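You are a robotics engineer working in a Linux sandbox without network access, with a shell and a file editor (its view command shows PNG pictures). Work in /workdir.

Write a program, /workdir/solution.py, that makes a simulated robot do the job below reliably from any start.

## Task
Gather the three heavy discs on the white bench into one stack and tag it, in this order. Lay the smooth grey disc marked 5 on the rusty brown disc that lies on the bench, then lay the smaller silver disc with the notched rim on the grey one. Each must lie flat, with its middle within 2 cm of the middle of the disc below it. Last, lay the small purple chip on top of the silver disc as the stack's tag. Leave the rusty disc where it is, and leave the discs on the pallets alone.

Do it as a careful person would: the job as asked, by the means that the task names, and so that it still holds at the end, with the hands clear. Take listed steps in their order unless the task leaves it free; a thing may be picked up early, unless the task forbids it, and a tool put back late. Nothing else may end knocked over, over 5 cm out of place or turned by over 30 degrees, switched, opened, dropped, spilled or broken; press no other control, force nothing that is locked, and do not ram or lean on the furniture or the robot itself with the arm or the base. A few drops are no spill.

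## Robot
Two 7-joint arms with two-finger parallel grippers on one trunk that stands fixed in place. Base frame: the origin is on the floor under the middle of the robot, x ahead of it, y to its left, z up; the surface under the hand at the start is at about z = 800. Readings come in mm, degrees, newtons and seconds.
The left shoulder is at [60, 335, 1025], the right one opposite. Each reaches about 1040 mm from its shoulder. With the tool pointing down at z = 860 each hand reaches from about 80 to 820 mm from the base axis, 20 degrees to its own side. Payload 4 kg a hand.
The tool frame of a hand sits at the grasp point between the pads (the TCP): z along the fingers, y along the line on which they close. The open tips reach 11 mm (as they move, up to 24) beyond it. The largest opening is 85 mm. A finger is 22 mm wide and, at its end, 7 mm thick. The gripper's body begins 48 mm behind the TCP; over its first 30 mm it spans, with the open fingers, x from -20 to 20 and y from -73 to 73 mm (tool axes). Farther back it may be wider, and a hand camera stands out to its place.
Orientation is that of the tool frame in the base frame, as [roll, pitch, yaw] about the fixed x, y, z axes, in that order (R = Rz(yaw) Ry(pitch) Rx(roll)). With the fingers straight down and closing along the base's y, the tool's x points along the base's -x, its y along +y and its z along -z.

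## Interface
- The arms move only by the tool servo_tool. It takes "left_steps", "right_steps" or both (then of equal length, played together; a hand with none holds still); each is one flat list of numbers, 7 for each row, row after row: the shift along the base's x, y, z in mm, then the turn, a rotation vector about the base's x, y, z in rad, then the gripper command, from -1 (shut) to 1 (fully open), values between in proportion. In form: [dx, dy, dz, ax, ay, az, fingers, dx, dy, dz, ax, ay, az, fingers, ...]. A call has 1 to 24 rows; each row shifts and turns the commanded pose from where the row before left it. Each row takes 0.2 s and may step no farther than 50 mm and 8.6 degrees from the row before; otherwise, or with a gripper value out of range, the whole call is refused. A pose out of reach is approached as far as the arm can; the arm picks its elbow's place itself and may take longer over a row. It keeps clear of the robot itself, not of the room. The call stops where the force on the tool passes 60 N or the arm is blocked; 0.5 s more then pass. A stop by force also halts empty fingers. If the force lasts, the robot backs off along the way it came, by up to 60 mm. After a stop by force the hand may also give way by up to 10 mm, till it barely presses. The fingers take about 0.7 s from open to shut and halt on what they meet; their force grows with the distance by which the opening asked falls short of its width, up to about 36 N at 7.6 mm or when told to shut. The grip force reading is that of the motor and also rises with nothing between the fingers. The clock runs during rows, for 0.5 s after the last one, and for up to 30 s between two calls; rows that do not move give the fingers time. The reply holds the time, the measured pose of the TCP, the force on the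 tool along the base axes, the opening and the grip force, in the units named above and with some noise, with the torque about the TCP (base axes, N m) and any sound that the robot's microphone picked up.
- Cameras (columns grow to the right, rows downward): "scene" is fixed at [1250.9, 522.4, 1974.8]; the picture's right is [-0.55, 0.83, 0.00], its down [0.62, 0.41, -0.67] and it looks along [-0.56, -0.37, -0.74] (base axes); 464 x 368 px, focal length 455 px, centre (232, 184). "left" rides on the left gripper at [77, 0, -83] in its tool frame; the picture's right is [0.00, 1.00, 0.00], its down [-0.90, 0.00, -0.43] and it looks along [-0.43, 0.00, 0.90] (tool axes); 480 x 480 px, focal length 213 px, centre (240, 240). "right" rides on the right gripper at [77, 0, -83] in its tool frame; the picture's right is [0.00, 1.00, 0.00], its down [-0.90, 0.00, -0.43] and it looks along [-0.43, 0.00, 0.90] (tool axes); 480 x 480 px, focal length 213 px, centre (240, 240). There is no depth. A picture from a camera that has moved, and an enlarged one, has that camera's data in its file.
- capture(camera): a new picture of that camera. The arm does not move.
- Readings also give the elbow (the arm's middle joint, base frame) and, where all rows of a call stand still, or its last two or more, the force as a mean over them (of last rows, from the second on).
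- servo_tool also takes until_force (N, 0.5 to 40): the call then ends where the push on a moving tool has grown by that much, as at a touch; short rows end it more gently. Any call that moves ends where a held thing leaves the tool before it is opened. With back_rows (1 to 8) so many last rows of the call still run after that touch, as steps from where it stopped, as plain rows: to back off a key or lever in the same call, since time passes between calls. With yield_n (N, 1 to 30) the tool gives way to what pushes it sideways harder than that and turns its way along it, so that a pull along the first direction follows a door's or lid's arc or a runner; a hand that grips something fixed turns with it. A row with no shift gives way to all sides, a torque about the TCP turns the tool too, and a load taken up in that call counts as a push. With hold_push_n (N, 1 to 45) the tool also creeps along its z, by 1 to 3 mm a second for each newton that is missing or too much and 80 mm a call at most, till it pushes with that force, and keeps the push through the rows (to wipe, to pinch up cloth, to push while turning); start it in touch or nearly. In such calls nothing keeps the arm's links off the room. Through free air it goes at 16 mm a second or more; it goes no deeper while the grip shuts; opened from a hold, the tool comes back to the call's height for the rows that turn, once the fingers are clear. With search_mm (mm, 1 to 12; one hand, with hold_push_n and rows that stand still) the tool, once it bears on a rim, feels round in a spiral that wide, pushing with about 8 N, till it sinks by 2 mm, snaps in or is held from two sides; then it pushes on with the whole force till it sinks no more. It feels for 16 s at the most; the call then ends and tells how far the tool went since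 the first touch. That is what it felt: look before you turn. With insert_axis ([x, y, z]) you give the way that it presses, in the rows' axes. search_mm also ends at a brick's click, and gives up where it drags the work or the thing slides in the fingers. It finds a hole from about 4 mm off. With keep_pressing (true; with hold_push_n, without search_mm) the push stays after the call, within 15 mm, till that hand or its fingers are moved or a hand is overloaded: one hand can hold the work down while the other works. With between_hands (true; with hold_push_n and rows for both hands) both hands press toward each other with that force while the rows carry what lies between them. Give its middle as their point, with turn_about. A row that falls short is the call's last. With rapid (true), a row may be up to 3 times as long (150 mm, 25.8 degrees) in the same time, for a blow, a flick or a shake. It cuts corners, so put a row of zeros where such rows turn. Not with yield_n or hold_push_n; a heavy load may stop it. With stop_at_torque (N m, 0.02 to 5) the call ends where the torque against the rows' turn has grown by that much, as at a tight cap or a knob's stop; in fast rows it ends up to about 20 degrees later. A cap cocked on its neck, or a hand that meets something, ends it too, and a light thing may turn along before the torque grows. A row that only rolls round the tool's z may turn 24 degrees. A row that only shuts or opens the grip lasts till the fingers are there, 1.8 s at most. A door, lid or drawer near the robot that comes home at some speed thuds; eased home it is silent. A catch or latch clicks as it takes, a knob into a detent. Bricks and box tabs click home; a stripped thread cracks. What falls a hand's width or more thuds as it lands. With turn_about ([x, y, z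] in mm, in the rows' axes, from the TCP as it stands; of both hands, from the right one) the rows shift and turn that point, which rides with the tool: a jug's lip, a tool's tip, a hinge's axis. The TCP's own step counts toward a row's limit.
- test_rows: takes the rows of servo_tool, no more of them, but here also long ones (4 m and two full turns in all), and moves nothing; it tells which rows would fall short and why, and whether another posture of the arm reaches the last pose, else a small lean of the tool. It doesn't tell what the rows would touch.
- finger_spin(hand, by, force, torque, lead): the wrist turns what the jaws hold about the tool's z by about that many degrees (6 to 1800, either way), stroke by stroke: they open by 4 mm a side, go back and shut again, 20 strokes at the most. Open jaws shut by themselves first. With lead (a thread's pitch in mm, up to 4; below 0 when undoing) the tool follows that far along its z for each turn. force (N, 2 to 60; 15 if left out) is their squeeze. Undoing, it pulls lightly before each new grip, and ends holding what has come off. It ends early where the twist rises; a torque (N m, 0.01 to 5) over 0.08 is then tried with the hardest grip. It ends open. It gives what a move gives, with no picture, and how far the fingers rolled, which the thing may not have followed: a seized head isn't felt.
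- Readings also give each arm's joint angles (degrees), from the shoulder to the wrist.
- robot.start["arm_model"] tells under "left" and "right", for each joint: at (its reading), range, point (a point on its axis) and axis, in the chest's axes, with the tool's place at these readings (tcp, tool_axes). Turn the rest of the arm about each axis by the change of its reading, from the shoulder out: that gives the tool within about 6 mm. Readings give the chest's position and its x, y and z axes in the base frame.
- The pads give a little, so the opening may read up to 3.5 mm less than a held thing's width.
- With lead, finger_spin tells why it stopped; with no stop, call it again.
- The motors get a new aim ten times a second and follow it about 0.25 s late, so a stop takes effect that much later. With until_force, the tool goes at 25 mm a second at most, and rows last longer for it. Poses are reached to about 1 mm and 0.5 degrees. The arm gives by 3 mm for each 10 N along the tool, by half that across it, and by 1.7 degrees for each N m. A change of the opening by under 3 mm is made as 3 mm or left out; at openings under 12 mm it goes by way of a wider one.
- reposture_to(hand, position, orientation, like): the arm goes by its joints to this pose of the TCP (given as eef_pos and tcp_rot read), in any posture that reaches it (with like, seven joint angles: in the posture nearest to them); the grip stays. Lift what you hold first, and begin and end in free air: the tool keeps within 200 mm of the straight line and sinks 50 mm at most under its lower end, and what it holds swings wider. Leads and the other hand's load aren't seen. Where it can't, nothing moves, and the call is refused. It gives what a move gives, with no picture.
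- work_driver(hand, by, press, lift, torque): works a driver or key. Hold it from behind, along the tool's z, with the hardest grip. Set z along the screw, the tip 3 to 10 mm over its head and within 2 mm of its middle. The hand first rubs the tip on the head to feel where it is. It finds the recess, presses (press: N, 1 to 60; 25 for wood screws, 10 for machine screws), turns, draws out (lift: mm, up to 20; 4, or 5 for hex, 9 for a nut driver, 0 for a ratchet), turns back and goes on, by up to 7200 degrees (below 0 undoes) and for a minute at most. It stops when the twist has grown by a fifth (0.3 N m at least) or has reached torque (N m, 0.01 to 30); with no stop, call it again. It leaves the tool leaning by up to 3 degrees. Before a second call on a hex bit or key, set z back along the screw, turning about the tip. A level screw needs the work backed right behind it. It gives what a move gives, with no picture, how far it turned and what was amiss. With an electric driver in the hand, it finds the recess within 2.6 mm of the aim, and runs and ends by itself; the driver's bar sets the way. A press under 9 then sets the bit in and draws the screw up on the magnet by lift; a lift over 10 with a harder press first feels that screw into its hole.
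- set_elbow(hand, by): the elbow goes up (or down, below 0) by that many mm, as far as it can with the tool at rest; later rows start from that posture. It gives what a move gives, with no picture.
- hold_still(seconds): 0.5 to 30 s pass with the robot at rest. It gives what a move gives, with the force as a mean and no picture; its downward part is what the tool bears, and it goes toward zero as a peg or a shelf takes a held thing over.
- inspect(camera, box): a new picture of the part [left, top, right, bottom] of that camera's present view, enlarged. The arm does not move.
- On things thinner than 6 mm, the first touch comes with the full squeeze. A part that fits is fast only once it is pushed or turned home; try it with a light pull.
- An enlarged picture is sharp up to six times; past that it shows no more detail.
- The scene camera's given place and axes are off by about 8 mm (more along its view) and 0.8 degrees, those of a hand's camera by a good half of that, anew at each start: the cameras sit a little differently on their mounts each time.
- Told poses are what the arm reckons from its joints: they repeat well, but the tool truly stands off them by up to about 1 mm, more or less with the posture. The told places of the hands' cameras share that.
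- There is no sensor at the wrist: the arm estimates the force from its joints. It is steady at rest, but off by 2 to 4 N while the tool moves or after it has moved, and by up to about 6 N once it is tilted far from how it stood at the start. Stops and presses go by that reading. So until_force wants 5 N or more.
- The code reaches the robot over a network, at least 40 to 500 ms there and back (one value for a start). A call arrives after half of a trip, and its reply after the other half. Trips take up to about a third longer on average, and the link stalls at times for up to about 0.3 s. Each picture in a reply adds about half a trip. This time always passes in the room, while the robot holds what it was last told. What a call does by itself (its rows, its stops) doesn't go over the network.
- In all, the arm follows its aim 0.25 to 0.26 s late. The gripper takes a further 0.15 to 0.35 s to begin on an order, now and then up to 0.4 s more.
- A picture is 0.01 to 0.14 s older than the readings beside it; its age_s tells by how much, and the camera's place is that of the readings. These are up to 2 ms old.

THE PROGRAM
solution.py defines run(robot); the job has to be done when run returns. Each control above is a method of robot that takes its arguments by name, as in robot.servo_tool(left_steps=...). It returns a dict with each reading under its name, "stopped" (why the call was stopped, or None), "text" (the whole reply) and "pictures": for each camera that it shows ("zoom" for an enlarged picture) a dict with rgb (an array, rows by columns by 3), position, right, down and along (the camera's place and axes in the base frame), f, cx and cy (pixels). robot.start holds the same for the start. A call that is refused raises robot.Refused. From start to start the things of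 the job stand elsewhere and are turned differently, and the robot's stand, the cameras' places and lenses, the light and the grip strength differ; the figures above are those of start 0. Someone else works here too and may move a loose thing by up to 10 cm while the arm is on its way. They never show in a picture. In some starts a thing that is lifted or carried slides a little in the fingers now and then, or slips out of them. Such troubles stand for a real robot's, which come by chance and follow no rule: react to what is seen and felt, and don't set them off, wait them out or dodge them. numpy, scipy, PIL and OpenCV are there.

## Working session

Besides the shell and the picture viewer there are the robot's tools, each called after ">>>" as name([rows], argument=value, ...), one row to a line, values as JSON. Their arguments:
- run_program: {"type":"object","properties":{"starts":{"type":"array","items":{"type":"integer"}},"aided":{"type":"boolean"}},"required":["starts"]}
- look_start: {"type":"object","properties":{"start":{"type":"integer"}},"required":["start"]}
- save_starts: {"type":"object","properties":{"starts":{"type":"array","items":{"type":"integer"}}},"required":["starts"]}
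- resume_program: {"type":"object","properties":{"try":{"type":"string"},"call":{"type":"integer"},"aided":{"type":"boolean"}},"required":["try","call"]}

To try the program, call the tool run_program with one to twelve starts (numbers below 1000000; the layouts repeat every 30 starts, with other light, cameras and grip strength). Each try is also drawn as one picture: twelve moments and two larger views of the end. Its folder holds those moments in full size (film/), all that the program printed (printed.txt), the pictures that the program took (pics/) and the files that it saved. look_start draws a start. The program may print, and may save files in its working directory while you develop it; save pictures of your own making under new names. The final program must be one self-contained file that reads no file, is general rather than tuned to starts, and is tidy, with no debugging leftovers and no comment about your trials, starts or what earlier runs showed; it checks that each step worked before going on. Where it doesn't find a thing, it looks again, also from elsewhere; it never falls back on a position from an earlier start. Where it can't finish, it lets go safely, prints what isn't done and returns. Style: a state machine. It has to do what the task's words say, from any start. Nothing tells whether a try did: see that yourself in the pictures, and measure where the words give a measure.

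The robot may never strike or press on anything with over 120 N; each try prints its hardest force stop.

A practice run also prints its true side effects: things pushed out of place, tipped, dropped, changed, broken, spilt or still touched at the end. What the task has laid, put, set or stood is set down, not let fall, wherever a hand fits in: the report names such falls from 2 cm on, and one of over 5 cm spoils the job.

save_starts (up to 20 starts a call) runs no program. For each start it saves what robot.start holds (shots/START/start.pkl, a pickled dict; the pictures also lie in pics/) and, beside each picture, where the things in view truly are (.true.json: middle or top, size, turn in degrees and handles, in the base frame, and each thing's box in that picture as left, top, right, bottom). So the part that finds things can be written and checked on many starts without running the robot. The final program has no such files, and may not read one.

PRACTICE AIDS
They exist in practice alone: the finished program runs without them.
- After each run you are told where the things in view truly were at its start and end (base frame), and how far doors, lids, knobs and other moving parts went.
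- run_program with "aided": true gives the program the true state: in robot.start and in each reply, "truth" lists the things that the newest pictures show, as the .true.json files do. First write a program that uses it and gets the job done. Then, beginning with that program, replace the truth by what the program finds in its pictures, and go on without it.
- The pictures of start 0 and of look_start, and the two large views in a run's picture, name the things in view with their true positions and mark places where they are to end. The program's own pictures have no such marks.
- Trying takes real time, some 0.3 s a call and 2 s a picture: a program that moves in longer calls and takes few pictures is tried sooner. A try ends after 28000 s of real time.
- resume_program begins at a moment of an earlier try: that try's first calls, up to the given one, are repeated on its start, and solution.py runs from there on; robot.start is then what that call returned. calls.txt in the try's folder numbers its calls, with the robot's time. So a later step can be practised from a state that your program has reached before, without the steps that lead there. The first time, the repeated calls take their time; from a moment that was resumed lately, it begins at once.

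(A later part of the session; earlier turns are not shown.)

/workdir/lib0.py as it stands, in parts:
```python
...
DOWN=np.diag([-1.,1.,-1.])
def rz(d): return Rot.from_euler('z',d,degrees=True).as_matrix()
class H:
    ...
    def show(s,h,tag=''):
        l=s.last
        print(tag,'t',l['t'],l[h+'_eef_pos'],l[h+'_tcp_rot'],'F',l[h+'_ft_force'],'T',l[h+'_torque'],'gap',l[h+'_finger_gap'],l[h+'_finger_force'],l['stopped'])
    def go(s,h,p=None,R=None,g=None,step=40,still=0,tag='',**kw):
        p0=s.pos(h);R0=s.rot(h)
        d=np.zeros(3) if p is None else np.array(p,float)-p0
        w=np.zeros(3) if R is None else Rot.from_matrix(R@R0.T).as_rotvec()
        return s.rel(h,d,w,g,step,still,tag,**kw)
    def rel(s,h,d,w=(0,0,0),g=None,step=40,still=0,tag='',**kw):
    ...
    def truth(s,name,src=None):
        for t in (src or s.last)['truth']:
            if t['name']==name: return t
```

>>> run_program(starts=[0], aided=true)

```text
start 0: the program ran to its end; ended at 33 s after 21 calls; force stops 0; side effects: none; picture: runs/003_start0/film.png
truly, at the start (base frame, mm): steel disc middle [669.0, -243.0, 809.0], turned -83.0 degrees; rusty disc middle [600.0, 65.0, 809.0], turned 117.0 degrees; turned disc middle [650.0, -488.0, 808.0], turned 95.0 degrees; plastic chip middle [476.0, 447.0, 801.0], turned 13.0 degrees
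truly, at the end (base frame, mm): steel disc middle [669.0, -243.0, 809.0], turned -83.0 degrees; rusty disc middle [600.0, 65.0, 809.0], turned 117.0 degrees; turned disc middle [650.0, -488.0, 808.0], turned 95.0 degrees; plastic chip middle [476.0, 447.0, 801.0], turned 13.0 degrees; steel disc middle [1014.0, -339.0, 828.0], turned -70.0 degrees; rusty disc middle [1014.0, -340.0, 809.0], turned -22.0 degrees; steel disc middle [1000.0, -8.0, 828.0], turned -57.0 degrees; rusty disc middle [1000.0, -8.0, 809.0], turned -157.0 degrees
 -242.9, 823.7] [179.8, -0.1, 179.9] F [-0.8, -0.3, 1.4] T [0.09, 0.21, -0.06] gap 34.6 0.0 None
open0 t 15.2 [668.6, -242.9, 823.2] [179.8, -0.2, 179.7] F [0.0, -0.2, -0.3] T [0.27, 0.09, -0.02] gap 42.9 1.7 None
open0.3 t 17.1 [669.0, -242.4, 825.5] [179.9, 0.0, -180.0] F [-1.5, 0.0, 3.2] T [-0.01, 0.18, -0.09] gap 53.5 0.0 None
open1 t 19.1 [669.4, -242.4, 825.7] [179.9, 0.0, -180.0] F [-0.9, 0.1, 2.3] T [0.19, 0.05, 0.19] gap 87.5 0.7 None
lift t 21.0 [669.5, -242.7, 829.0] [-180.0, 0.0, -180.0] F [-0.3, 0.0, 0.8] T [-0.11, -0.06, -0.17] gap 85.1 0.6 None
lift t 22.5 [669.3, -242.7, 833.5] [179.9, 0.0, -180.0] F [-0.6, -1.2, -1.1] T [0.17, 0.22, 0.0] gap 85.1 0.0 None
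lift t 24.1 [669.0, -243.1, 838.7] [179.9, 0.0, -180.0] F [0.5, -0.2, -0.7] T [0.14, 0.14, -0.1] gap 85.1 0.1 None
lift t 25.6 [669.3, -243.0, 843.4] [179.9, 0.0, -180.0] F [0.7, 0.4, -0.6] T [-0.03, 0.29, -0.22] gap 85.1 0.1 None
[{'name': 'steel disc', 'centre': [669.0, -243.0, 809.0], 'size': [193.0, 193.0, 18.0], 'yaw': -83.0, 'tilt': 0, 'foot_top_z': [800.0, 818.0]}, {'name': 'rusty disc', 'centre': [600.0, 65.0, 809.0], 'size': [189.0, 189.0, 18.0], 'yaw': 117.0, 'tilt': 0, 'foot_top_z': [800.0, 818.0]}, {'name': 'turned disc', 'centre': [650.0, -488.0, 808.0], 'size': [174.0, 174.0, 16.0], 'yaw': 95.0, 'tilt': 0, 'foot_top_z': [800.0, 816.0]}, {'name': 'plastic chip', 'centre': [476.0, 447.0, 801.0], 'size': [50.0, 40.0, 3.0], 'yaw': 13.0, 'tilt': 0, 'foot_top_z': [800.0, 803.0]}, {'name': 'steel disc', 'centre': [1014.0, -339.0, 828.0], 'size': [193.0, 193.0, 18.0], 'yaw': -70.0, 'tilt': 0, 'foot_top_z': [818.0, 837.0]}, {'name': 'rusty disc', 'centre': [1014.0, -340.0, 809.0], 'size': [189.0, 189.0, 18.0], 'yaw': -22.0, 'tilt': 0, 'foot_top_z': [800.0, 818.0]}, {'name': 'steel disc', 'centre': [1000.0, -8.0, 828.0], 'size': [193.0, 193.0, 18.0], 'yaw': -57.0, 'tilt': 0, 'foot_top_z': [818.0, 837.0]}, {'name': 'rusty disc', 'centre': [1000.0, -8.0, 809.0], 'size': [189.0, 189.0, 18.0], 'yaw': -157.0, 'tilt': 0, 'foot_top_z': [800.0, 818.0]}]
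lower t 28.5 [669.6, -242.8, 829.1] [-180.0, 0.1, -180.0] F [-3.4, -0.1, 7.2] T [-0.1, 0.11, -0.11] gap 85.5 0.0 None
shut t 30.5 [669.2, -242.8, 823.8] [-180.0, -0.1, 179.9] F [0.1, -0.4, 3.4] T [0.16, 0.02, -0.23] gap 0.0 29.2 stopped in row 1 (right hand): the held thing left the tool; the commanded pose is now the measured one
 t 32.6 [668.9, -243.4, 922.5] [-180.0, -0.1, 179.9] F [-0.6, -0.9, -0.4] T [0.2, -0.08, -0.19] gap 0.0 28.6 None
```

```bash
cd /workdir; ls runs/003_start0 runs/003_start0/pics; cut -c1-260 runs/003_start0/printed.txt | head -70; cat runs/003_start0/calls.txt | cut -c1-150
```

```text
runs/003_start0:
calls.txt
film
film.png
pics
printed.txt
solution.py

runs/003_start0/pics:
000_left.json
000_left.png
000_right.json
000_right.png
000_scene.json
000_scene.png
002_right.json
002_right.png
003_zoom.json
003_zoom.png
015_right.json
015_right.png
021_right.json
021_right.png
022_scene.json
022_scene.png
[{'name': 'steel disc', 'centre': [669.0, -243.0, 809.0], 'size': [193.0, 193.0, 18.0], 'yaw': -83.0, 'tilt': 0, 'foot_top_z': [800.0, 818.0]}, {'name': 'rusty disc', 'centre': [600.0, 65.0, 809.0], 'size': [189.0, 189.0, 18.0], 'yaw': 117.0, 'tilt': 0, 'foot_
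above t 1.9 [669.1, -242.2, 930.1] [179.9, -0.2, -180.0] F [0.2, -0.5, -0.6] T [0.17, 0.1, -0.21] gap 85.1 0.1 None
t: 1.9
left_eef_pos: [518.3, 162.5, 1005.5]
left_tcp_rot: [-179.9, 0.2, 180.0]
left_ft_force: [1.0, -0.2, 0.1]
left_torque: [0.03, 0.09, 0.01]
left_finger_gap: 85.1
left_finger_force: 0.1
left_joint angles: [-0.4, 30.0, -33.7, 79.2, 16.7, 75.5, 146.2]
left_elbow: [267.1, 337.9, 1391.0]
right_eef_pos: [669.1, -242.2, 930.1]
right_tcp_rot: [179.9, -0.2, -180.0]
right_ft_force: [0.2, -0.5, -0.6]
right_torque: [0.17, 0.1, -0.21]
right_finger_gap: 85.1
right_finger_force: 0.1
right_joint angles: [-10.7, 56.4, -52.6, 54.1, 41.4, 85.3, 150.4]
right_elbow: [399.8, -402.0, 1262.1]
right joints allow a turn about the tool's z of: [360.0, -30.0]
chest position: [-0.0, -0.0, 1024.9]
chest axes: [[1.0, 0.0, 0.0], [0.0, 1.0, 0.0], [0.0, 0.0, 1.0]]
dict_keys(['stopped', 'text', 't', 'left_eef_pos', 'left_tcp_rot', 'left_ft_force', 'left_torque', 'left_finger_gap', 'left_finger_force', 'left_joint angles', 'left_elbow', 'right_eef_pos', 'right_tcp_rot', 'right_ft_force', 'right_torque', 'right_finger_gap'
taken dict_keys(['stopped', 'text', 'taken', 'truth', 'pictures'])
shut t 4.6 [668.6, -243.0, 869.1] [-179.8, 0.1, -180.0] F [1.4, -0.1, -1.6] T [0.17, 0.28, -0.09] gap 0.0 29.1 None
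down t 6.7 [669.4, -243.8, 835.5] [-179.8, 0.1, -180.0] F [-0.6, 0.2, 0.9] T [0.09, -0.05, 0.09] gap 0.0 28.8 None
down t 8.6 [668.7, -243.2, 823.7] [179.8, -0.1, -180.0] F [-0.5, -0.9, 0.0] T [0.07, 0.18, -0.01] gap 0.0 28.7 stopped in row 5 (right hand): the force on the tool changed by as much as was asked; the commanded pose now lies on the row's line, as far along as 
open-0.4 t 10.8 [668.8, -242.9, 824.0] [179.8, -0.1, -180.0] F [-0.2, 0.2, 0.0] T [0.12, 0.16, -0.02] gap 25.7 0.0 None
open-0.2 t 12.7 [668.6, -242.9, 823.7] [179.8, -0.1, 179.9] F [-0.8, -0.3, 1.4] T [0.09, 0.21, -0.06] gap 34.6 0.0 None
open0 t 15.2 [668.6, -242.9, 823.2] [179.8, -0.2, 179.7] F [0.0, -0.2, -0.3] T [0.27, 0.09, -0.02] gap 42.9 1.7 None
open0.3 t 17.1 [669.0, -242.4, 825.5] [179.9, 0.0, -180.0] F [-1.5, 0.0, 3.2] T [-0.01, 0.18, -0.09] gap 53.5 0.0 None
open1 t 19.1 [669.4, -242.4, 825.7] [179.9, 0.0, -180.0] F [-0.9, 0.1, 2.3] T [0.19, 0.05, 0.19] gap 87.5 0.7 None
lift t 21.0 [669.5, -242.7, 829.0] [-180.0, 0.0, -180.0] F [-0.3, 0.0, 0.8] T [-0.11, -0.06, -0.17] gap 85.1 0.6 None
lift t 22.5 [669.3, -242.7, 833.5] [179.9, 0.0, -180.0] F [-0.6, -1.2, -1.1] T [0.17, 0.22, 0.0] gap 85.1 0.0 None
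lift t 24.1 [669.0, -243.1, 838.7] [179.9, 0.0, -180.0] F [0.5, -0.2, -0.7] T [0.14, 0.14, -0.1] gap 85.1 0.1 None
lift t 25.6 [669.3, -243.0, 843.4] [179.9, 0.0, -180.0] F [0.7, 0.4, -0.6] T [-0.03, 0.29, -0.22] gap 85.1 0.1 None
[{'name': 'steel disc', 'centre': [669.0, -243.0, 809.0], 'size': [193.0, 193.0, 18.0], 'yaw': -83.0, 'tilt': 0, 'foot_top_z': [800.0, 818.0]}, {'name': 'rusty disc', 'centre': [600.0, 65.0, 809.0], 'size': [189.0, 189.0, 18.0], 'yaw': 117.0, 'tilt': 0, 'foot_
lower t 28.5 [669.6, -242.8, 829.1] [-180.0, 0.1, -180.0] F [-3.4, -0.1, 7.2] T [-0.1, 0.11, -0.11] gap 85.5 0.0 None
shut t 30.5 [669.2, -242.8, 823.8] [-180.0, -0.1, 179.9] F [0.1, -0.4, 3.4] T [0.16, 0.02, -0.23] gap 0.0 29.2 stopped in row 1 (right hand): the held thing left the tool; the commanded pose is now the measured one
 t 32.6 [668.9, -243.4, 922.5] [-180.0, -0.1, 179.9] F [-0.6, -0.9, -0.4] T [0.2, -0.08, -0.19] gap 0.0 28.6 None
1 1.9 s servo_tool
2 2.1 s capture
3 2.5 s inspect
4 4.6 s servo_tool
5 6.7 s servo_tool
6 8.6 s servo_tool
7 10.8 s servo_tool
8 12.7 s servo_tool
9 15.2 s servo_tool
10 17.1 s servo_tool
11 19.1 s servo_tool
12 19.3 s capture
13 21.0 s servo_tool
14 22.5 s servo_tool
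15 24.1 s servo_tool
16 25.6 s servo_tool
17 25.8 s capture
18 26.2 s capture
19 28.5 s servo_tool
20 30.5 s servo_tool
21 32.6 s servo_tool
```

View /workdir/runs/003_start0/film.png

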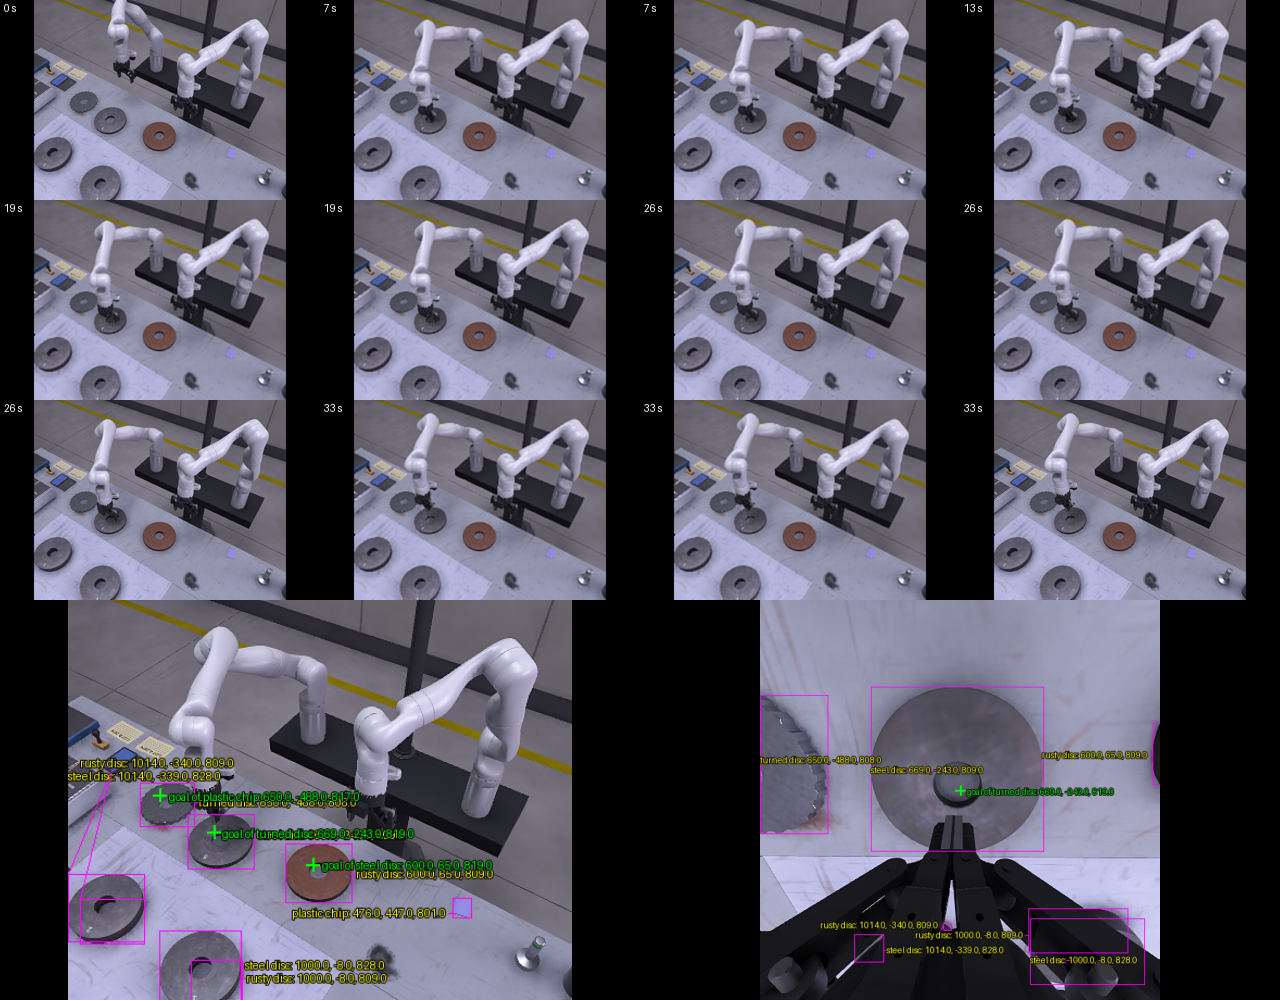

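```bash
cd /workdir; cat > mont.py <<'EOF'
import sys
from PIL import Image
out=sys.argv[1]; cols=int(sys.argv[2]); sz=int(sys.argv[3]); fs=sys.argv[4:]
ims=[Image.open(f).convert('RGB') for f in fs]
ims=[i.resize((sz,int(sz*i.height/i.width)),Image.LANCZOS) for i in ims]
h=max(i.height for i in ims); rows=(len(ims)+cols-1)//cols
M=Image.new('RGB',(cols*sz,rows*h))
for k,i in enumerate(ims): M.paste(i,((k%cols)*sz,(k//cols)*h))
M.save(out)
EOF
P=runs/003_start0/pics; python3 mont.py pics/m.png 2 480 $P/002_right.png $P/003_zoom.png $P/015_right.png $P/021_right.png; cat $P/003_zoom.json; python3 -c "
from PIL import Image; print(Image.open('$P/003_zoom.png').size)"
```

```text
{"position": [592.1, -243.0, 1012.5], "right": [0.001, 1.0, 0.0008], "down": [0.9019, -0.0012, 0.4319], "along": [0.4319, 0.0004, -0.9019], "f": 510.7, "cx": 240.0, "cy": 192.0, "age_s": 0.038}(480, 480)
```

View /workdir/pics/m.png

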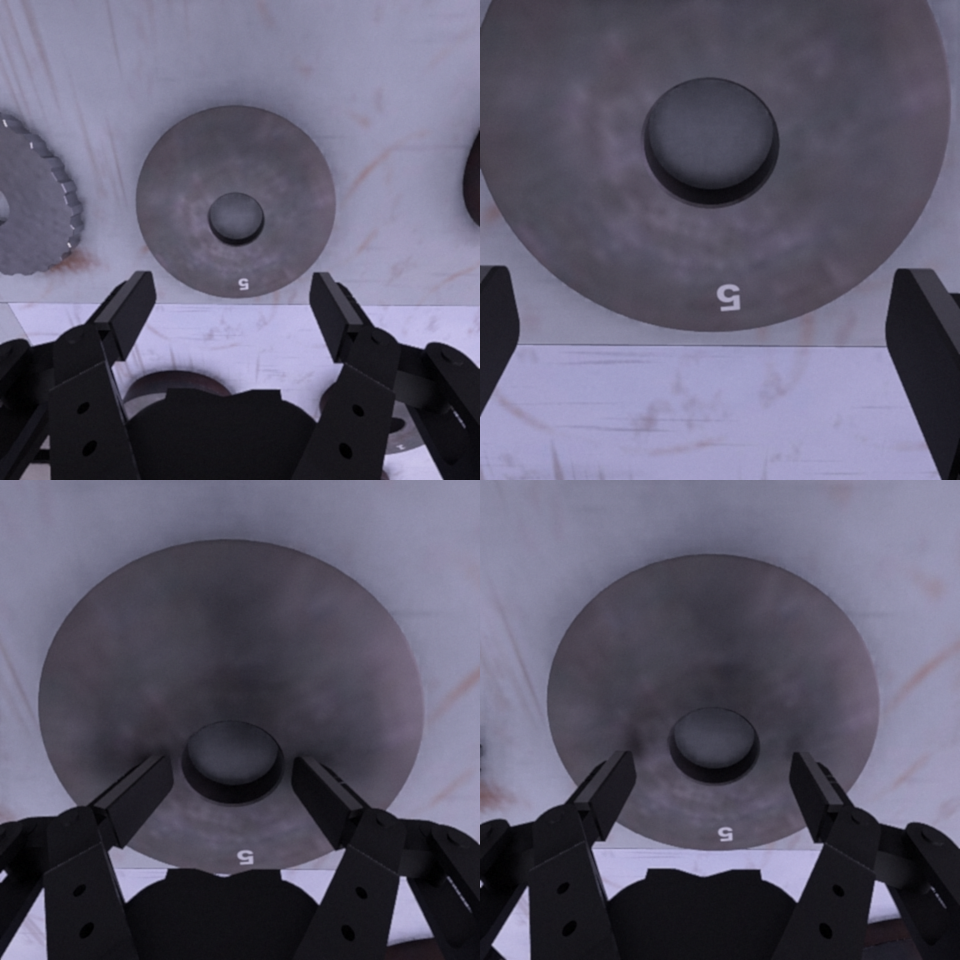

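```bash
cd /workdir; cat lib0.py > solution.py; cat >> solution.py <<'EOF'
def run(robot):
    h=H(robot)
    for name,ro in (('steel disc',96.5),('turned disc',87)):
        c=np.array(h.truth(name,robot.start)['centre'])
        p=c+np.array([0,-(ro+28)/2,0])
        h.go('right',[p[0],p[1],860],DOWN,g=1,tag='above')
        h.go('right',[p[0],p[1],822],DOWN,tag='down',step=20)
        h.go('right',[p[0],p[1],805],DOWN,tag='down',until_force=8,step=3)
        h.rel('right',[0,0,6],still=3,tag='up')
        h.rel('right',[0,0,0],g=-1,still=3,tag='shut')
        robot.capture(camera='right')
        for i in range(6):
            h.rel('right',[0,0,5],step=5,still=3,tag='lift')
            r=robot.capture(camera='scene');print([ (t['centre'],t['tilt'],t['foot_top_z']) for t in r['truth'] if t['name']==name][0])
        r=robot.capture(camera='right')
        h.last=robot.hold_still(seconds=5);h.show('right','wait')
        r=robot.capture(camera='scene');print([ (t['centre'],t['tilt'],t['foot_top_z']) for t in r['truth'] if t['name']==name][0])
        h.rel('right',[0,0,-26],step=3,still=3,tag='lower')
        h.rel('right',[0,0,0],g=1,still=3,tag='open')
        h.rel('right',[0,0,100])
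EOF
```

```text
(no output)
```

>>> run_program(starts=[0], aided=true)

```text
start 0: the program ran to its end; ended at 69 s after 48 calls; force stops 0; side effects: none; picture: runs/004_start0/film.png
truly, at the start (base frame, mm): steel disc middle [669.0, -243.0, 809.0], turned -83.0 degrees; rusty disc middle [600.0, 65.0, 809.0], turned 117.0 degrees; turned disc middle [650.0, -488.0, 808.0], turned 95.0 degrees; plastic chip middle [476.0, 447.0, 801.0], turned 13.0 degrees
truly, at the end (base frame, mm): steel disc middle [668.0, -245.0, 809.0], turned -83.0 degrees; rusty disc middle [600.0, 65.0, 809.0], turned 117.0 degrees; turned disc middle [650.0, -488.0, 808.0], turned 95.0 degrees; plastic chip middle [476.0, 447.0, 801.0], turned 13.0 degrees; demagnetiser switch middle [710.0, -711.0, 839.0], turned to 8.0 degrees (shut 8.0, open -8.0); ink pad middle [600.0, -740.0, 808.0], turned 0.0 degrees; lot card middle [480.0, -730.0, 800.0], its own corners [[439.0, -669.0, 800.0], [445.0, -795.0, 800.0], [521.0, -791.0, 800.0], [515.0, -665.0, 801.0]], 100% lying open; demagnetiser middle [825.0, -796.0, 845.0], turned -90.0 degrees; rubber stamp middle [580.0, -900.0, 837.0], turned -90.0 degrees; lot card middle [480.0, -890.0, 801.0], its own corners [[444.0, -825.0, 800.0], [440.0, -952.0, 800.0], [516.0, -955.0, 800.0], [520.0, -828.0, 800.0]], 100% lying open; steel disc middle [1014.0, -339.0, 828.0], turned -70.0 degrees; rusty disc middle [1014.0, -340.0, 809.0], turned -22.0 degrees
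truly, parts that move: demagnetiser switch turns from 8 (shut) to -8 (open) degrees: 8 at the start, 8 to 8 on the way, 8 at the end
-10.5] T [0.58, 0.29, 0.3] gap 70.3 34.2 None
open t 32.7 [667.3, -304.9, 817.5] [179.3, -0.5, -179.7] F [-0.6, -1.6, -1.5] T [0.38, -0.03, -0.12] gap 85.1 0.1 None
 t 34.2 [668.9, -305.5, 920.6] [-179.9, 0.1, 179.9] F [-0.7, -1.2, -1.6] T [0.23, 0.14, -0.09] gap 85.1 0.1 None
above t 36.3 [649.4, -546.0, 858.9] [179.9, 0.0, 180.0] F [-0.4, 0.9, 0.3] T [-0.08, -0.06, -0.1] gap 85.1 0.1 None
down t 37.5 [650.8, -545.3, 822.7] [-179.9, 0.0, 179.9] F [0.1, -0.5, -1.4] T [0.14, 0.14, -0.1] gap 85.1 0.1 None
down t 39.5 [650.2, -545.0, 810.8] [180.0, 0.0, -180.0] F [-0.7, 0.4, 0.7] T [0.13, 0.13, -0.12] gap 85.1 0.3 stopped in row 6 (right hand): the force on the tool changed by as much as was asked; the commanded pose now lies on the row's line, as far along as the tool got
up t 41.0 [650.0, -545.0, 816.3] [-179.9, 0.0, -180.0] F [0.1, -0.3, -0.7] T [0.09, 0.12, -0.25] gap 85.1 0.1 None
shut t 43.7 [650.2, -543.8, 818.5] [179.9, 0.2, -179.7] F [-1.2, 1.3, 1.7] T [0.05, 0.16, -0.16] gap 61.7 35.1 None
lift t 45.6 [650.1, -543.8, 818.6] [179.8, 0.0, -179.6] F [1.8, 1.4, -6.4] T [0.05, 0.14, -0.12] gap 61.7 34.6 None
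([650.0, -488.0, 808.0], 0, [800.0, 816.0])
lift t 47.4 [649.2, -544.2, 819.3] [179.5, -0.3, -179.5] F [-1.9, 1.8, -16.4] T [0.38, 0.12, 0.08] gap 61.1 34.1 None
([650.0, -488.0, 808.0], 0, [800.0, 816.0])
lift t 49.3 [649.2, -545.0, 821.9] [-179.7, -0.4, -179.6] F [-1.7, 1.7, -20.2] T [-0.29, 0.24, 0.09] gap 61.1 34.3 None
([650.0, -489.0, 810.0], 1, [800.0, 820.0])
lift t 51.2 [648.7, -544.6, 822.7] [-179.6, -0.5, -179.9] F [0.0, -2.1, -20.8] T [-0.37, 0.23, -0.01] gap 61.1 33.6 None
([649.0, -489.0, 810.0], 2, [800.0, 821.0])
lift t 53.1 [648.0, -543.6, 823.5] [-179.6, -0.6, 180.0] F [1.0, 0.0, -22.0] T [-0.61, -0.01, -0.16] gap 61.1 34.0 None
([649.0, -488.0, 811.0], 2, [800.0, 822.0])
lift t 55.0 [646.9, -542.8, 823.7] [-179.8, -1.0, 179.8] F [1.5, -1.0, -21.8] T [-0.7, 0.03, -0.25] gap 61.1 34.1 None
([648.0, -487.0, 811.0], 2, [799.0, 822.0])
wait t 61.5 [646.8, -542.7, 823.5] [-179.8, -1.0, 179.8] F [1.4, -1.1, -21.5] T [-0.65, 0.04, -0.25] gap 61.1 34.3 None
([648.0, -487.0, 810.0], 2, [799.0, 822.0])
lower t 65.1 [650.0, -544.2, 819.4] [178.9, -0.3, -179.4] F [-4.1, 2.0, -6.6] T [0.62, 0.52, 0.35] gap 61.1 34.4 None
open t 67.6 [650.2, -544.3, 819.3] [178.9, -0.3, -179.3] F [0.4, -0.1, 0.2] T [0.11, 0.18, -0.03] gap 84.8 0.1 None
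 t 69.0 [650.1, -545.4, 920.2] [179.9, -0.1, -179.8] F [-0.3, -0.7, -2.3] T [0.28, 0.0, 0.15] gap 84.8 0.0 None
```

```bash
cd /workdir; cut -c1-170 $(ls -d runs/* | tail -1)/printed.txt | head -30
```

```text
above t 2.1 [668.7, -304.6, 859.1] [179.9, -0.2, -180.0] F [-0.8, 0.3, -1.8] T [0.07, 0.08, -0.02] gap 85.1 0.1 None
down t 3.3 [669.2, -305.2, 822.4] [180.0, 0.1, 180.0] F [-0.6, 0.1, 0.3] T [0.0, -0.01, 0.04] gap 85.1 0.0 None
down t 5.5 [668.8, -305.3, 810.8] [180.0, 0.0, 180.0] F [-0.7, -1.2, 0.8] T [0.17, 0.16, -0.01] gap 85.1 0.4 stopped in row 6 (right hand): the force on the tool changed 
up t 7.0 [669.2, -305.2, 816.4] [179.9, 0.1, 180.0] F [-0.4, -0.6, -0.4] T [0.27, -0.1, -0.06] gap 85.1 0.1 None
shut t 9.2 [668.6, -303.3, 817.0] [179.7, -0.1, -179.7] F [-0.5, 2.7, -1.7] T [-0.05, 0.12, -0.15] gap 70.3 35.1 None
lift t 11.0 [668.6, -303.3, 817.0] [179.7, 0.0, -179.7] F [2.8, 2.9, -7.4] T [0.35, 0.28, 0.13] gap 70.3 35.3 None
([669.0, -243.0, 809.0], 0, [800.0, 818.0])
lift t 12.9 [667.5, -303.5, 817.2] [179.6, -0.4, -180.0] F [3.2, 1.8, -12.9] T [0.59, 0.39, 0.01] gap 70.3 35.6 None
([668.0, -243.0, 809.0], 0, [800.0, 819.0])
lift t 14.8 [666.2, -304.3, 817.3] [179.5, -0.7, 179.5] F [2.5, 3.4, -21.0] T [0.12, 0.58, -0.43] gap 70.3 34.9 None
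([667.0, -244.0, 809.0], 0, [800.0, 818.0])
lift t 16.7 [665.4, -304.5, 817.5] [179.5, -0.9, 179.3] F [2.8, 2.7, -23.4] T [0.38, -0.01, -0.39] gap 70.3 34.9 None
([667.0, -244.0, 809.0], 0, [800.0, 819.0])
lift t 18.6 [664.6, -304.9, 817.8] [179.4, -1.2, 179.0] F [3.3, 2.6, -22.9] T [0.23, 0.03, -0.58] gap 70.3 34.1 None
([666.0, -245.0, 809.0], 0, [800.0, 819.0])
lift t 20.5 [663.0, -305.0, 818.2] [179.5, -1.4, 178.7] F [4.2, 2.4, -24.7] T [0.16, -0.05, -0.7] gap 70.3 35.1 None
([665.0, -245.0, 810.0], 0, [800.0, 819.0])
wait t 26.9 [662.9, -305.0, 817.9] [179.4, -1.4, 178.7] F [4.2, 2.2, -24.5] T [0.22, -0.05, -0.7] gap 70.3 34.9 None
([665.0, -245.0, 809.0], 0, [800.0, 819.0])
lower t 30.4 [667.3, -304.9, 817.5] [179.3, -0.6, -179.7] F [-6.3, -0.2, -10.5] T [0.58, 0.29, 0.3] gap 70.3 34.2 None
open t 32.7 [667.3, -304.9, 817.5] [179.3, -0.5, -179.7] F [-0.6, -1.6, -1.5] T [0.38, -0.03, -0.12] gap 85.1 0.1 None
 t 34.2 [668.9, -305.5, 920.6] [-179.9, 0.1, 179.9] F [-0.7, -1.2, -1.6] T [0.23, 0.14, -0.09] gap 85.1 0.1 None
above t 36.3 [649.4, -546.0, 858.9] [179.9, 0.0, 180.0] F [-0.4, 0.9, 0.3] T [-0.08, -0.06, -0.1] gap 85.1 0.1 None
down t 37.5 [650.8, -545.3, 822.7] [-179.9, 0.0, 179.9] F [0.1, -0.5, -1.4] T [0.14, 0.14, -0.1] gap 85.1 0.1 None
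down t 39.5 [650.2, -545.0, 810.8] [180.0, 0.0, -180.0] F [-0.7, 0.4, 0.7] T [0.13, 0.13, -0.12] gap 85.1 0.3 stopped in row 6 (right hand): the force on the tool changed
up t 41.0 [650.0, -545.0, 816.3] [-179.9, 0.0, -180.0] F [0.1, -0.3, -0.7] T [0.09, 0.12, -0.25] gap 85.1 0.1 None
shut t 43.7 [650.2, -543.8, 818.5] [179.9, 0.2, -179.7] F [-1.2, 1.3, 1.7] T [0.05, 0.16, -0.16] gap 61.7 35.1 None
lift t 45.6 [650.1, -543.8, 818.6] [179.8, 0.0, -179.6] F [1.8, 1.4, -6.4] T [0.05, 0.14, -0.12] gap 61.7 34.6 None
([650.0, -488.0, 808.0], 0, [800.0, 816.0])
lift t 47.4 [649.2, -544.2, 819.3] [179.5, -0.3, -179.5] F [-1.9, 1.8, -16.4] T [0.38, 0.12, 0.08] gap 61.1 34.1 None
```

```bash
cd /workdir; sed -i "s/l\['stopped'\])/l[h+'_joint angles'],(l['stopped'] or '')[:70])/" lib0.py; cat lib0.py > solution.py; cat >> solution.py <<'EOF'
def run(robot):
    h=H(robot)
    for name,ro in (('steel disc',96.5),('turned disc',87)):
        c=np.array(h.truth(name,robot.start)['centre'])
        p=c+np.array([0,-(ro+28)/2,0]) if name[0]=='s' else c+np.array([0,(ro+28)/2,0])
        h.go('right',[p[0],p[1],860],DOWN,g=1,tag='above')
        h.go('right',[p[0],p[1],816.5],DOWN,tag='down',step=20)
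        h.rel('right',[0,0,0],g=-1,still=3,tag='shut')
        for i in range(6):
            h.rel('right',[0,0,10],step=5,still=3,tag='lift')
            r=robot.capture(camera='scene');print([ (t['centre'],t['tilt'],t['foot_top_z']) for t in r['truth'] if t['name']==name][0])
        r=robot.capture(camera='right')
        h.last=robot.hold_still(seconds=5);h.show('right','wait')
        r=robot.capture(camera='scene');print([ (t['centre'],t['tilt'],t['foot_top_z']) for t in r['truth'] if t['name']==name][0])
        h.rel('right',[0,0,-58],step=3,still=3,tag='lower')
        h.rel('right',[0,0,0],g=1,still=3,tag='open')
        h.rel('right',[0,0,100])
    print('.'*1500)
EOF
```

```text
(no output)
```

>>> run_program(starts=[14], aided=true)

```text
start 14: the program ran to its end; ended at 68 s after 42 calls; force stops 0; side effects: none; picture: runs/005_start14/film.png
truly, at the start (base frame, mm): steel disc middle [462.0, -142.0, 809.0], turned -100.0 degrees; rusty disc middle [552.0, 115.0, 809.0], turned 33.0 degrees; turned disc middle [555.0, -480.0, 808.0], turned -81.0 degrees; plastic chip middle [591.0, 318.0, 801.0], turned -156.0 degrees
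truly, at the end (base frame, mm): steel disc middle [463.0, -141.0, 809.0], turned -98.0 degrees; rusty disc middle [552.0, 115.0, 809.0], turned 33.0 degrees; turned disc middle [555.0, -480.0, 808.0], turned -83.0 degrees; plastic chip middle [591.0, 318.0, 801.0], turned -156.0 degrees; lot card middle [430.0, -730.0, 800.0], its own corners [[389.0, -669.0, 800.0], [395.0, -795.0, 800.0], [471.0, -792.0, 800.0], [464.0, -665.0, 801.0]], 100% lying open; ink pad middle [550.0, -740.0, 808.0], turned 0.0 degrees; steel disc middle [964.0, -339.0, 828.0], turned -70.0 degrees; rusty disc middle [964.0, -340.0, 809.0], turned -22.0 degrees; demagnetiser middle [775.0, -796.0, 845.0], turned -90.0 degrees
6] stopped in row 4 (right hand): the held thing left the tool; the comma
([555.0, -480.0, 808.0], 0, [800.0, 816.0])
lift t 51.3 [555.2, -424.4, 876.5] [179.7, 0.0, -179.9] F [-0.4, 1.0, -2.5] T [-0.19, -0.05, -0.13] gap 0.0 21.2 [-40.9, 48.1, -54.4, 87.7, 41.2, 65.9, 158.3] 
([555.0, -480.0, 808.0], 0, [800.0, 816.0])
wait t 57.5 [555.2, -424.4, 876.5] [179.7, 0.0, -179.9] F [0.0, 1.0, -2.6] T [-0.19, 0.0, -0.13] gap 0.0 21.2 [-40.9, 48.1, -54.4, 87.7, 41.2, 65.9, 158.3] 
([555.0, -480.0, 808.0], 0, [800.0, 816.0])
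lower t 63.0 [555.3, -423.5, 839.4] [-179.9, 0.0, -179.9] F [-12.2, -1.9, 39.0] T [0.24, 0.14, 0.09] gap 0.0 16.1 [-39.5, 50.8, -51.8, 89.9, 44.0, 61.5, 156.0] 
open t 66.1 [555.9, -424.3, 839.5] [-179.8, -0.1, -179.9] F [-1.6, -0.7, 0.7] T [0.13, -0.25, 0.07] gap 85.3 0.1 [-39.5, 50.7, -51.8, 89.9, 43.9, 61.6, 156.1] 
 t 67.5 [555.0, -423.4, 918.8] [179.7, 0.0, -179.9] F [-0.5, -1.4, 0.1] T [0.32, -0.16, -0.12] gap 85.3 0.0 [-41.3, 45.0, -56.1, 84.4, 38.0, 71.1, 160.7] 
............................................................................................................................................................................................................................................................................................................................................................................................................................................................................................................................................................................................................................................................................................................................................................................................................................................................................................................................................................................................................................................................................................................................................................................................................................................................................................................................................................................................................................................................................................................................................................
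```

```bash
cd /workdir; cut -c1-220 $(ls -d runs/* | tail -1)/printed.txt | head -42
```

```text
above t 2.0 [461.2, -203.9, 860.3] [-180.0, -0.1, -179.9] F [-1.1, -1.5, 0.8] T [0.2, -0.14, 0.1] gap 85.3 0.0 [-17.7, 41.0, -54.6, 105.7, 40.5, 55.3, 125.1] 
down t 3.3 [463.1, -203.8, 816.1] [-180.0, -0.1, 180.0] F [-1.0, -0.3, 0.2] T [-0.03, -0.18, 0.07] gap 85.3 0.0 [-15.0, 45.0, -50.2, 107.9, 45.4, 49.6, 121.4] 
shut t 5.3 [462.3, -202.5, 816.9] [179.7, 0.0, -179.7] F [-1.8, 2.7, 0.1] T [0.66, -0.28, 0.19] gap 70.8 25.5 [-15.2, 44.9, -50.4, 108.1, 45.3, 49.4, 121.6] 
lift t 7.0 [461.0, -203.3, 817.2] [179.6, -0.4, 179.7] F [0.5, 4.4, -18.9] T [0.62, -0.23, -0.33] gap 70.8 25.8 [-15.4, 44.9, -50.5, 108.1, 44.8, 49.6, 121.5] 
([461.0, -143.0, 809.0], 0, [800.0, 819.0])
lift t 8.9 [461.3, -205.2, 826.1] [-178.6, -0.4, -179.9] F [-2.1, -1.7, -28.4] T [-0.56, -0.09, -0.04] gap 70.8 26.0 [-14.4, 43.9, -50.6, 107.2, 44.4, 52.1, 121.6] 
([461.0, -145.0, 814.0], 3, [799.0, 829.0])
lift t 10.8 [462.2, -203.6, 836.3] [-178.7, -0.3, 180.0] F [-1.5, 1.3, -28.1] T [-0.58, -0.19, -0.11] gap 71.3 25.9 [-14.9, 43.0, -51.6, 106.5, 43.3, 53.3, 122.3] 
([462.0, -144.0, 819.0], 6, [799.0, 839.0])
lift t 12.8 [462.4, -205.1, 847.8] [-179.3, -0.3, 179.7] F [0.8, -2.5, -24.8] T [-0.02, 0.09, -0.18] gap 71.3 25.8 [-16.3, 42.1, -52.9, 106.0, 41.8, 54.3, 123.6] 
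([462.0, -146.0, 823.0], 8, [798.0, 847.0])
lift t 14.6 [462.8, -204.2, 867.0] [-179.9, 0.2, -179.9] F [0.1, -0.8, 0.0] T [0.08, 0.06, -0.02] gap 0.0 19.3 [-17.9, 40.3, -54.9, 105.2, 39.9, 56.0, 125.6] stopped in row 3 (right hand): the held thing left the tool; t
([463.0, -141.0, 809.0], 0, [800.0, 818.0])
lift t 16.5 [463.0, -204.1, 876.8] [-179.9, 0.1, -179.9] F [-0.5, -1.3, -1.4] T [0.24, -0.11, -0.23] gap 0.0 19.4 [-18.4, 39.6, -55.8, 104.4, 38.9, 57.4, 126.5] 
([463.0, -141.0, 809.0], 0, [800.0, 818.0])
wait t 22.7 [462.9, -204.1, 876.8] [-179.9, 0.1, -179.9] F [-0.5, -1.1, -1.2] T [0.23, -0.12, -0.22] gap 0.0 19.3 [-18.4, 39.6, -55.8, 104.4, 38.9, 57.4, 126.5] 
([463.0, -141.0, 809.0], 0, [800.0, 818.0])
lower t 28.2 [463.4, -204.1, 841.9] [-179.5, 0.0, -179.9] F [-10.4, -7.4, 52.6] T [-0.08, 0.49, 0.09] gap 0.0 15.7 [-16.0, 42.7, -52.3, 106.3, 42.6, 53.2, 123.6] 
open t 31.6 [464.0, -204.0, 842.0] [-179.6, -0.1, -179.8] F [-1.3, -0.2, 0.4] T [-0.03, -0.15, 0.05] gap 84.7 0.0 [-16.0, 42.6, -52.3, 106.2, 42.5, 53.3, 123.7] 
 t 32.9 [462.5, -204.3, 919.4] [-179.8, 0.5, -179.8] F [-1.8, -0.9, -1.2] T [0.21, -0.24, -0.06] gap 84.7 0.1 [-20.5, 35.9, -58.9, 101.3, 34.9, 62.7, 129.8] 
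above t 35.7 [555.4, -421.7, 859.3] [-180.0, -0.3, 179.8] F [-0.9, -0.3, -0.8] T [0.17, -0.17, -0.06] gap 84.7 0.2 [-39.9, 49.5, -53.5, 88.6, 42.6, 64.4, 156.5] 
down t 37.7 [554.7, -423.5, 817.2] [179.8, 0.0, -179.7] F [-0.9, -0.2, 0.5] T [0.13, -0.14, -0.03] gap 84.7 0.0 [-39.3, 52.6, -51.0, 91.3, 45.8, 59.0, 154.9] 
shut t 39.8 [554.9, -424.4, 818.1] [180.0, 0.1, -179.8] F [-0.5, -3.1, 3.6] T [0.2, -0.09, 0.3] gap 61.2 25.7 [-39.3, 52.4, -50.9, 91.3, 45.9, 59.0, 154.8] 
lift t 41.5 [553.3, -423.9, 818.5] [-179.7, -0.2, -179.2] F [2.8, -2.4, -12.6] T [-0.07, -0.03, 0.27] gap 61.2 25.3 [-39.1, 52.3, -50.9, 91.4, 45.9, 59.4, 155.0] 
([554.0, -480.0, 808.0], 0, [800.0, 816.0])
lift t 43.6 [553.8, -423.0, 828.4] [178.7, -0.2, -180.0] F [-1.0, 0.0, -21.1] T [0.81, 0.06, -0.37] gap 61.2 26.2 [-40.4, 52.1, -52.2, 90.5, 44.1, 60.4, 156.1] 
([553.0, -478.0, 813.0], 4, [799.0, 827.0])
lift t 45.5 [554.3, -423.2, 839.0] [178.6, -0.1, -179.8] F [-0.8, -0.8, -22.0] T [0.88, -0.18, -0.2] gap 61.5 25.6 [-40.8, 51.2, -53.0, 90.0, 43.3, 61.6, 157.0] 
([554.0, -478.0, 819.0], 7, [799.0, 839.0])
lift t 47.4 [554.9, -423.4, 849.4] [179.3, -0.2, -179.6] F [0.2, -1.6, -19.9] T [0.44, 0.03, 0.0] gap 62.1 26.2 [-40.5, 50.3, -53.2, 89.3, 42.9, 62.9, 157.2] 
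([555.0, -477.0, 823.0], 10, [798.0, 849.0])
lift t 49.3 [555.4, -424.1, 866.7] [179.7, 0.1, 180.0] F [0.1, -0.2, -0.8] T [0.05, 0.0, 0.03] gap 0.0 20.9 [-40.6, 48.8, -53.9, 88.4, 41.9, 64.7, 157.6] stopped in row 4 (right hand): the held thing left the tool; the c
([555.0, -480.0, 808.0], 0, [800.0, 816.0])
lift t 51.3 [555.2, -424.4, 876.5] [179.7, 0.0, -179.9] F [-0.4, 1.0, -2.5] T [-0.19, -0.05, -0.13] gap 0.0 21.2 [-40.9, 48.1, -54.4, 87.7, 41.2, 65.9, 158.3] 
([555.0, -480.0, 808.0], 0, [800.0, 816.0])
wait t 57.5 [555.2, -424.4, 876.5] [179.7, 0.0, -179.9] F [0.0, 1.0, -2.6] T [-0.19, 0.0, -0.13] gap 0.0 21.2 [-40.9, 48.1, -54.4, 87.7, 41.2, 65.9, 158.3] 
([555.0, -480.0, 808.0], 0, [800.0, 816.0])
lower t 63.0 [555.3, -423.5, 839.4] [-179.9, 0.0, -179.9] F [-12.2, -1.9, 39.0] T [0.24, 0.14, 0.09] gap 0.0 16.1 [-39.5, 50.8, -51.8, 89.9, 44.0, 61.5, 156.0] 
open t 66.1 [555.9, -424.3, 839.5] [-179.8, -0.1, -179.9] F [-1.6, -0.7, 0.7] T [0.13, -0.25, 0.07] gap 85.3 0.1 [-39.5, 50.7, -51.8, 89.9, 43.9, 61.6, 156.1] 
 t 67.5 [555.0, -423.4, 918.8] [179.7, 0.0, -179.9] F [-0.5, -1.4, 0.1] T [0.32, -0.16, -0.12] gap 85.3 0.0 [-41.3, 45.0, -56.1, 84.4, 38.0, 71.1, 160.7] 
............................................................................................................................................................................................................................
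```

```bash
cd /workdir; cat lib0.py > solution.py; cat >> solution.py <<'EOF'
def run(robot):
    h=H(robot)
    h.go('right',[430,-400,1080])
    c=np.array(h.truth('rusty disc',robot.start)['centre'])
    sh=np.array([60,335,809.])
    u=(c-sh)/np.linalg.norm(c-sh)
    yaw=np.degrees(np.arctan2(u[1],u[0]))+90
    p=c-62*u
    R=rz(yaw)@DOWN
    h.go('left',[p[0],p[1],860],R,g=1,tag='above')
    for el in (0,-80,-80,300):
        if el:
            try:
                h.last=robot.set_elbow(hand='left',by=el); h.show('left','elbow'); print(h.last['left_elbow'])
            except robot.Refused as e: print(e)
        h.go('left',[p[0],p[1],816.5],R,tag='down',step=20)
        h.rel('left',[0,0,0],g=-1,still=3,tag='shut')
        for i in range(3):
            h.rel('left',[0,0,10],step=5,still=3,tag='lift')
        h.rel('left',[0,0,-30],step=3,still=3,tag='lower')
        h.rel('left',[0,0,0],g=1,still=3,tag='open')
        h.rel('left',[0,0,50])
    print('.'*1500)
EOF
```

```text
(no output)
```

>>> run_program(starts=[16], aided=true)

```text
start 16: the program ran to its end; ended at 79 s after 37 calls; force stops 0; side effects: none; picture: runs/006_start16/film.png
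truly, at the start (base frame, mm): steel disc middle [676.0, -183.0, 809.0], turned 96.0 degrees; rusty disc middle [741.0, 79.0, 809.0], turned 171.0 degrees; turned disc middle [712.0, -442.0, 808.0], turned 41.0 degrees; plastic chip middle [511.0, 275.0, 801.0], turned 68.0 degrees
truly, at the end (base frame, mm): steel disc middle [676.0, -183.0, 809.0], turned 96.0 degrees; rusty disc middle [736.0, 79.0, 809.0], turned 167.0 degrees; turned disc middle [712.0, -442.0, 808.0], turned 41.0 degrees; plastic chip middle [511.0, 275.0, 801.0], turned 68.0 degrees; steel disc middle [1050.0, 42.0, 828.0], turned -57.0 degrees; rusty disc middle [1050.0, 42.0, 809.0], turned -157.0 degrees; lot card middle [530.0, -680.0, 800.0], its own corners [[489.0, -619.0, 800.0], [495.0, -745.0, 800.0], [571.0, -742.0, 800.0], [564.0, -615.0, 801.0]], 100% lying open
p 68.5 35.4 [14.1, 61.5, -16.7, 49.2, 15.3, 70.6, 83.7] 
lift t 67.9 [681.4, 101.7, 817.7] [-179.7, -0.4, -110.8] F [-3.4, 2.0, -9.7] T [-0.5, -0.76, -0.1] gap 68.5 35.0 [13.9, 61.4, -16.8, 49.4, 15.2, 70.7, 83.6] 
lift t 69.8 [680.2, 102.2, 819.2] [-179.9, -0.3, -110.6] F [-2.2, 0.8, -12.7] T [-0.24, -0.98, 0.04] gap 68.5 35.5 [14.0, 61.2, -16.7, 49.5, 15.1, 70.9, 83.3] 
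lift t 71.6 [679.3, 101.1, 819.9] [179.9, -0.3, -110.2] F [3.3, -1.8, -15.9] T [-0.22, -1.31, 0.13] gap 68.5 34.2 [14.1, 61.3, -16.7, 49.1, 15.1, 71.4, 82.9] 
lower t 74.9 [680.8, 101.3, 819.7] [-179.6, 0.2, -110.4] F [-4.7, 1.0, -0.7] T [0.38, 0.48, -0.06] gap 68.5 35.0 [14.4, 61.2, -16.4, 49.4, 15.4, 70.8, 82.8] 
open t 77.3 [681.3, 100.7, 819.0] [-179.7, 0.2, -110.3] F [1.6, -1.9, 1.0] T [0.33, 0.12, -0.1] gap 85.1 0.1 [14.4, 61.3, -16.4, 49.2, 15.4, 70.8, 82.8] 
 t 78.5 [682.7, 100.4, 866.9] [180.0, 0.2, -110.3] F [-0.4, -2.6, -0.8] T [0.44, -0.11, -0.13] gap 85.1 0.1 [14.8, 59.2, -16.7, 44.5, 14.8, 77.7, 83.6] 
............................................................................................................................................................................................................................................................................................................................................................................................................................................................................................................................................................................................................................................................................................................................................................................................................................................................................................................................................................................................................................................................................................................................................................................................................................................................................................................................................................................................................................................................................................................................................................
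```

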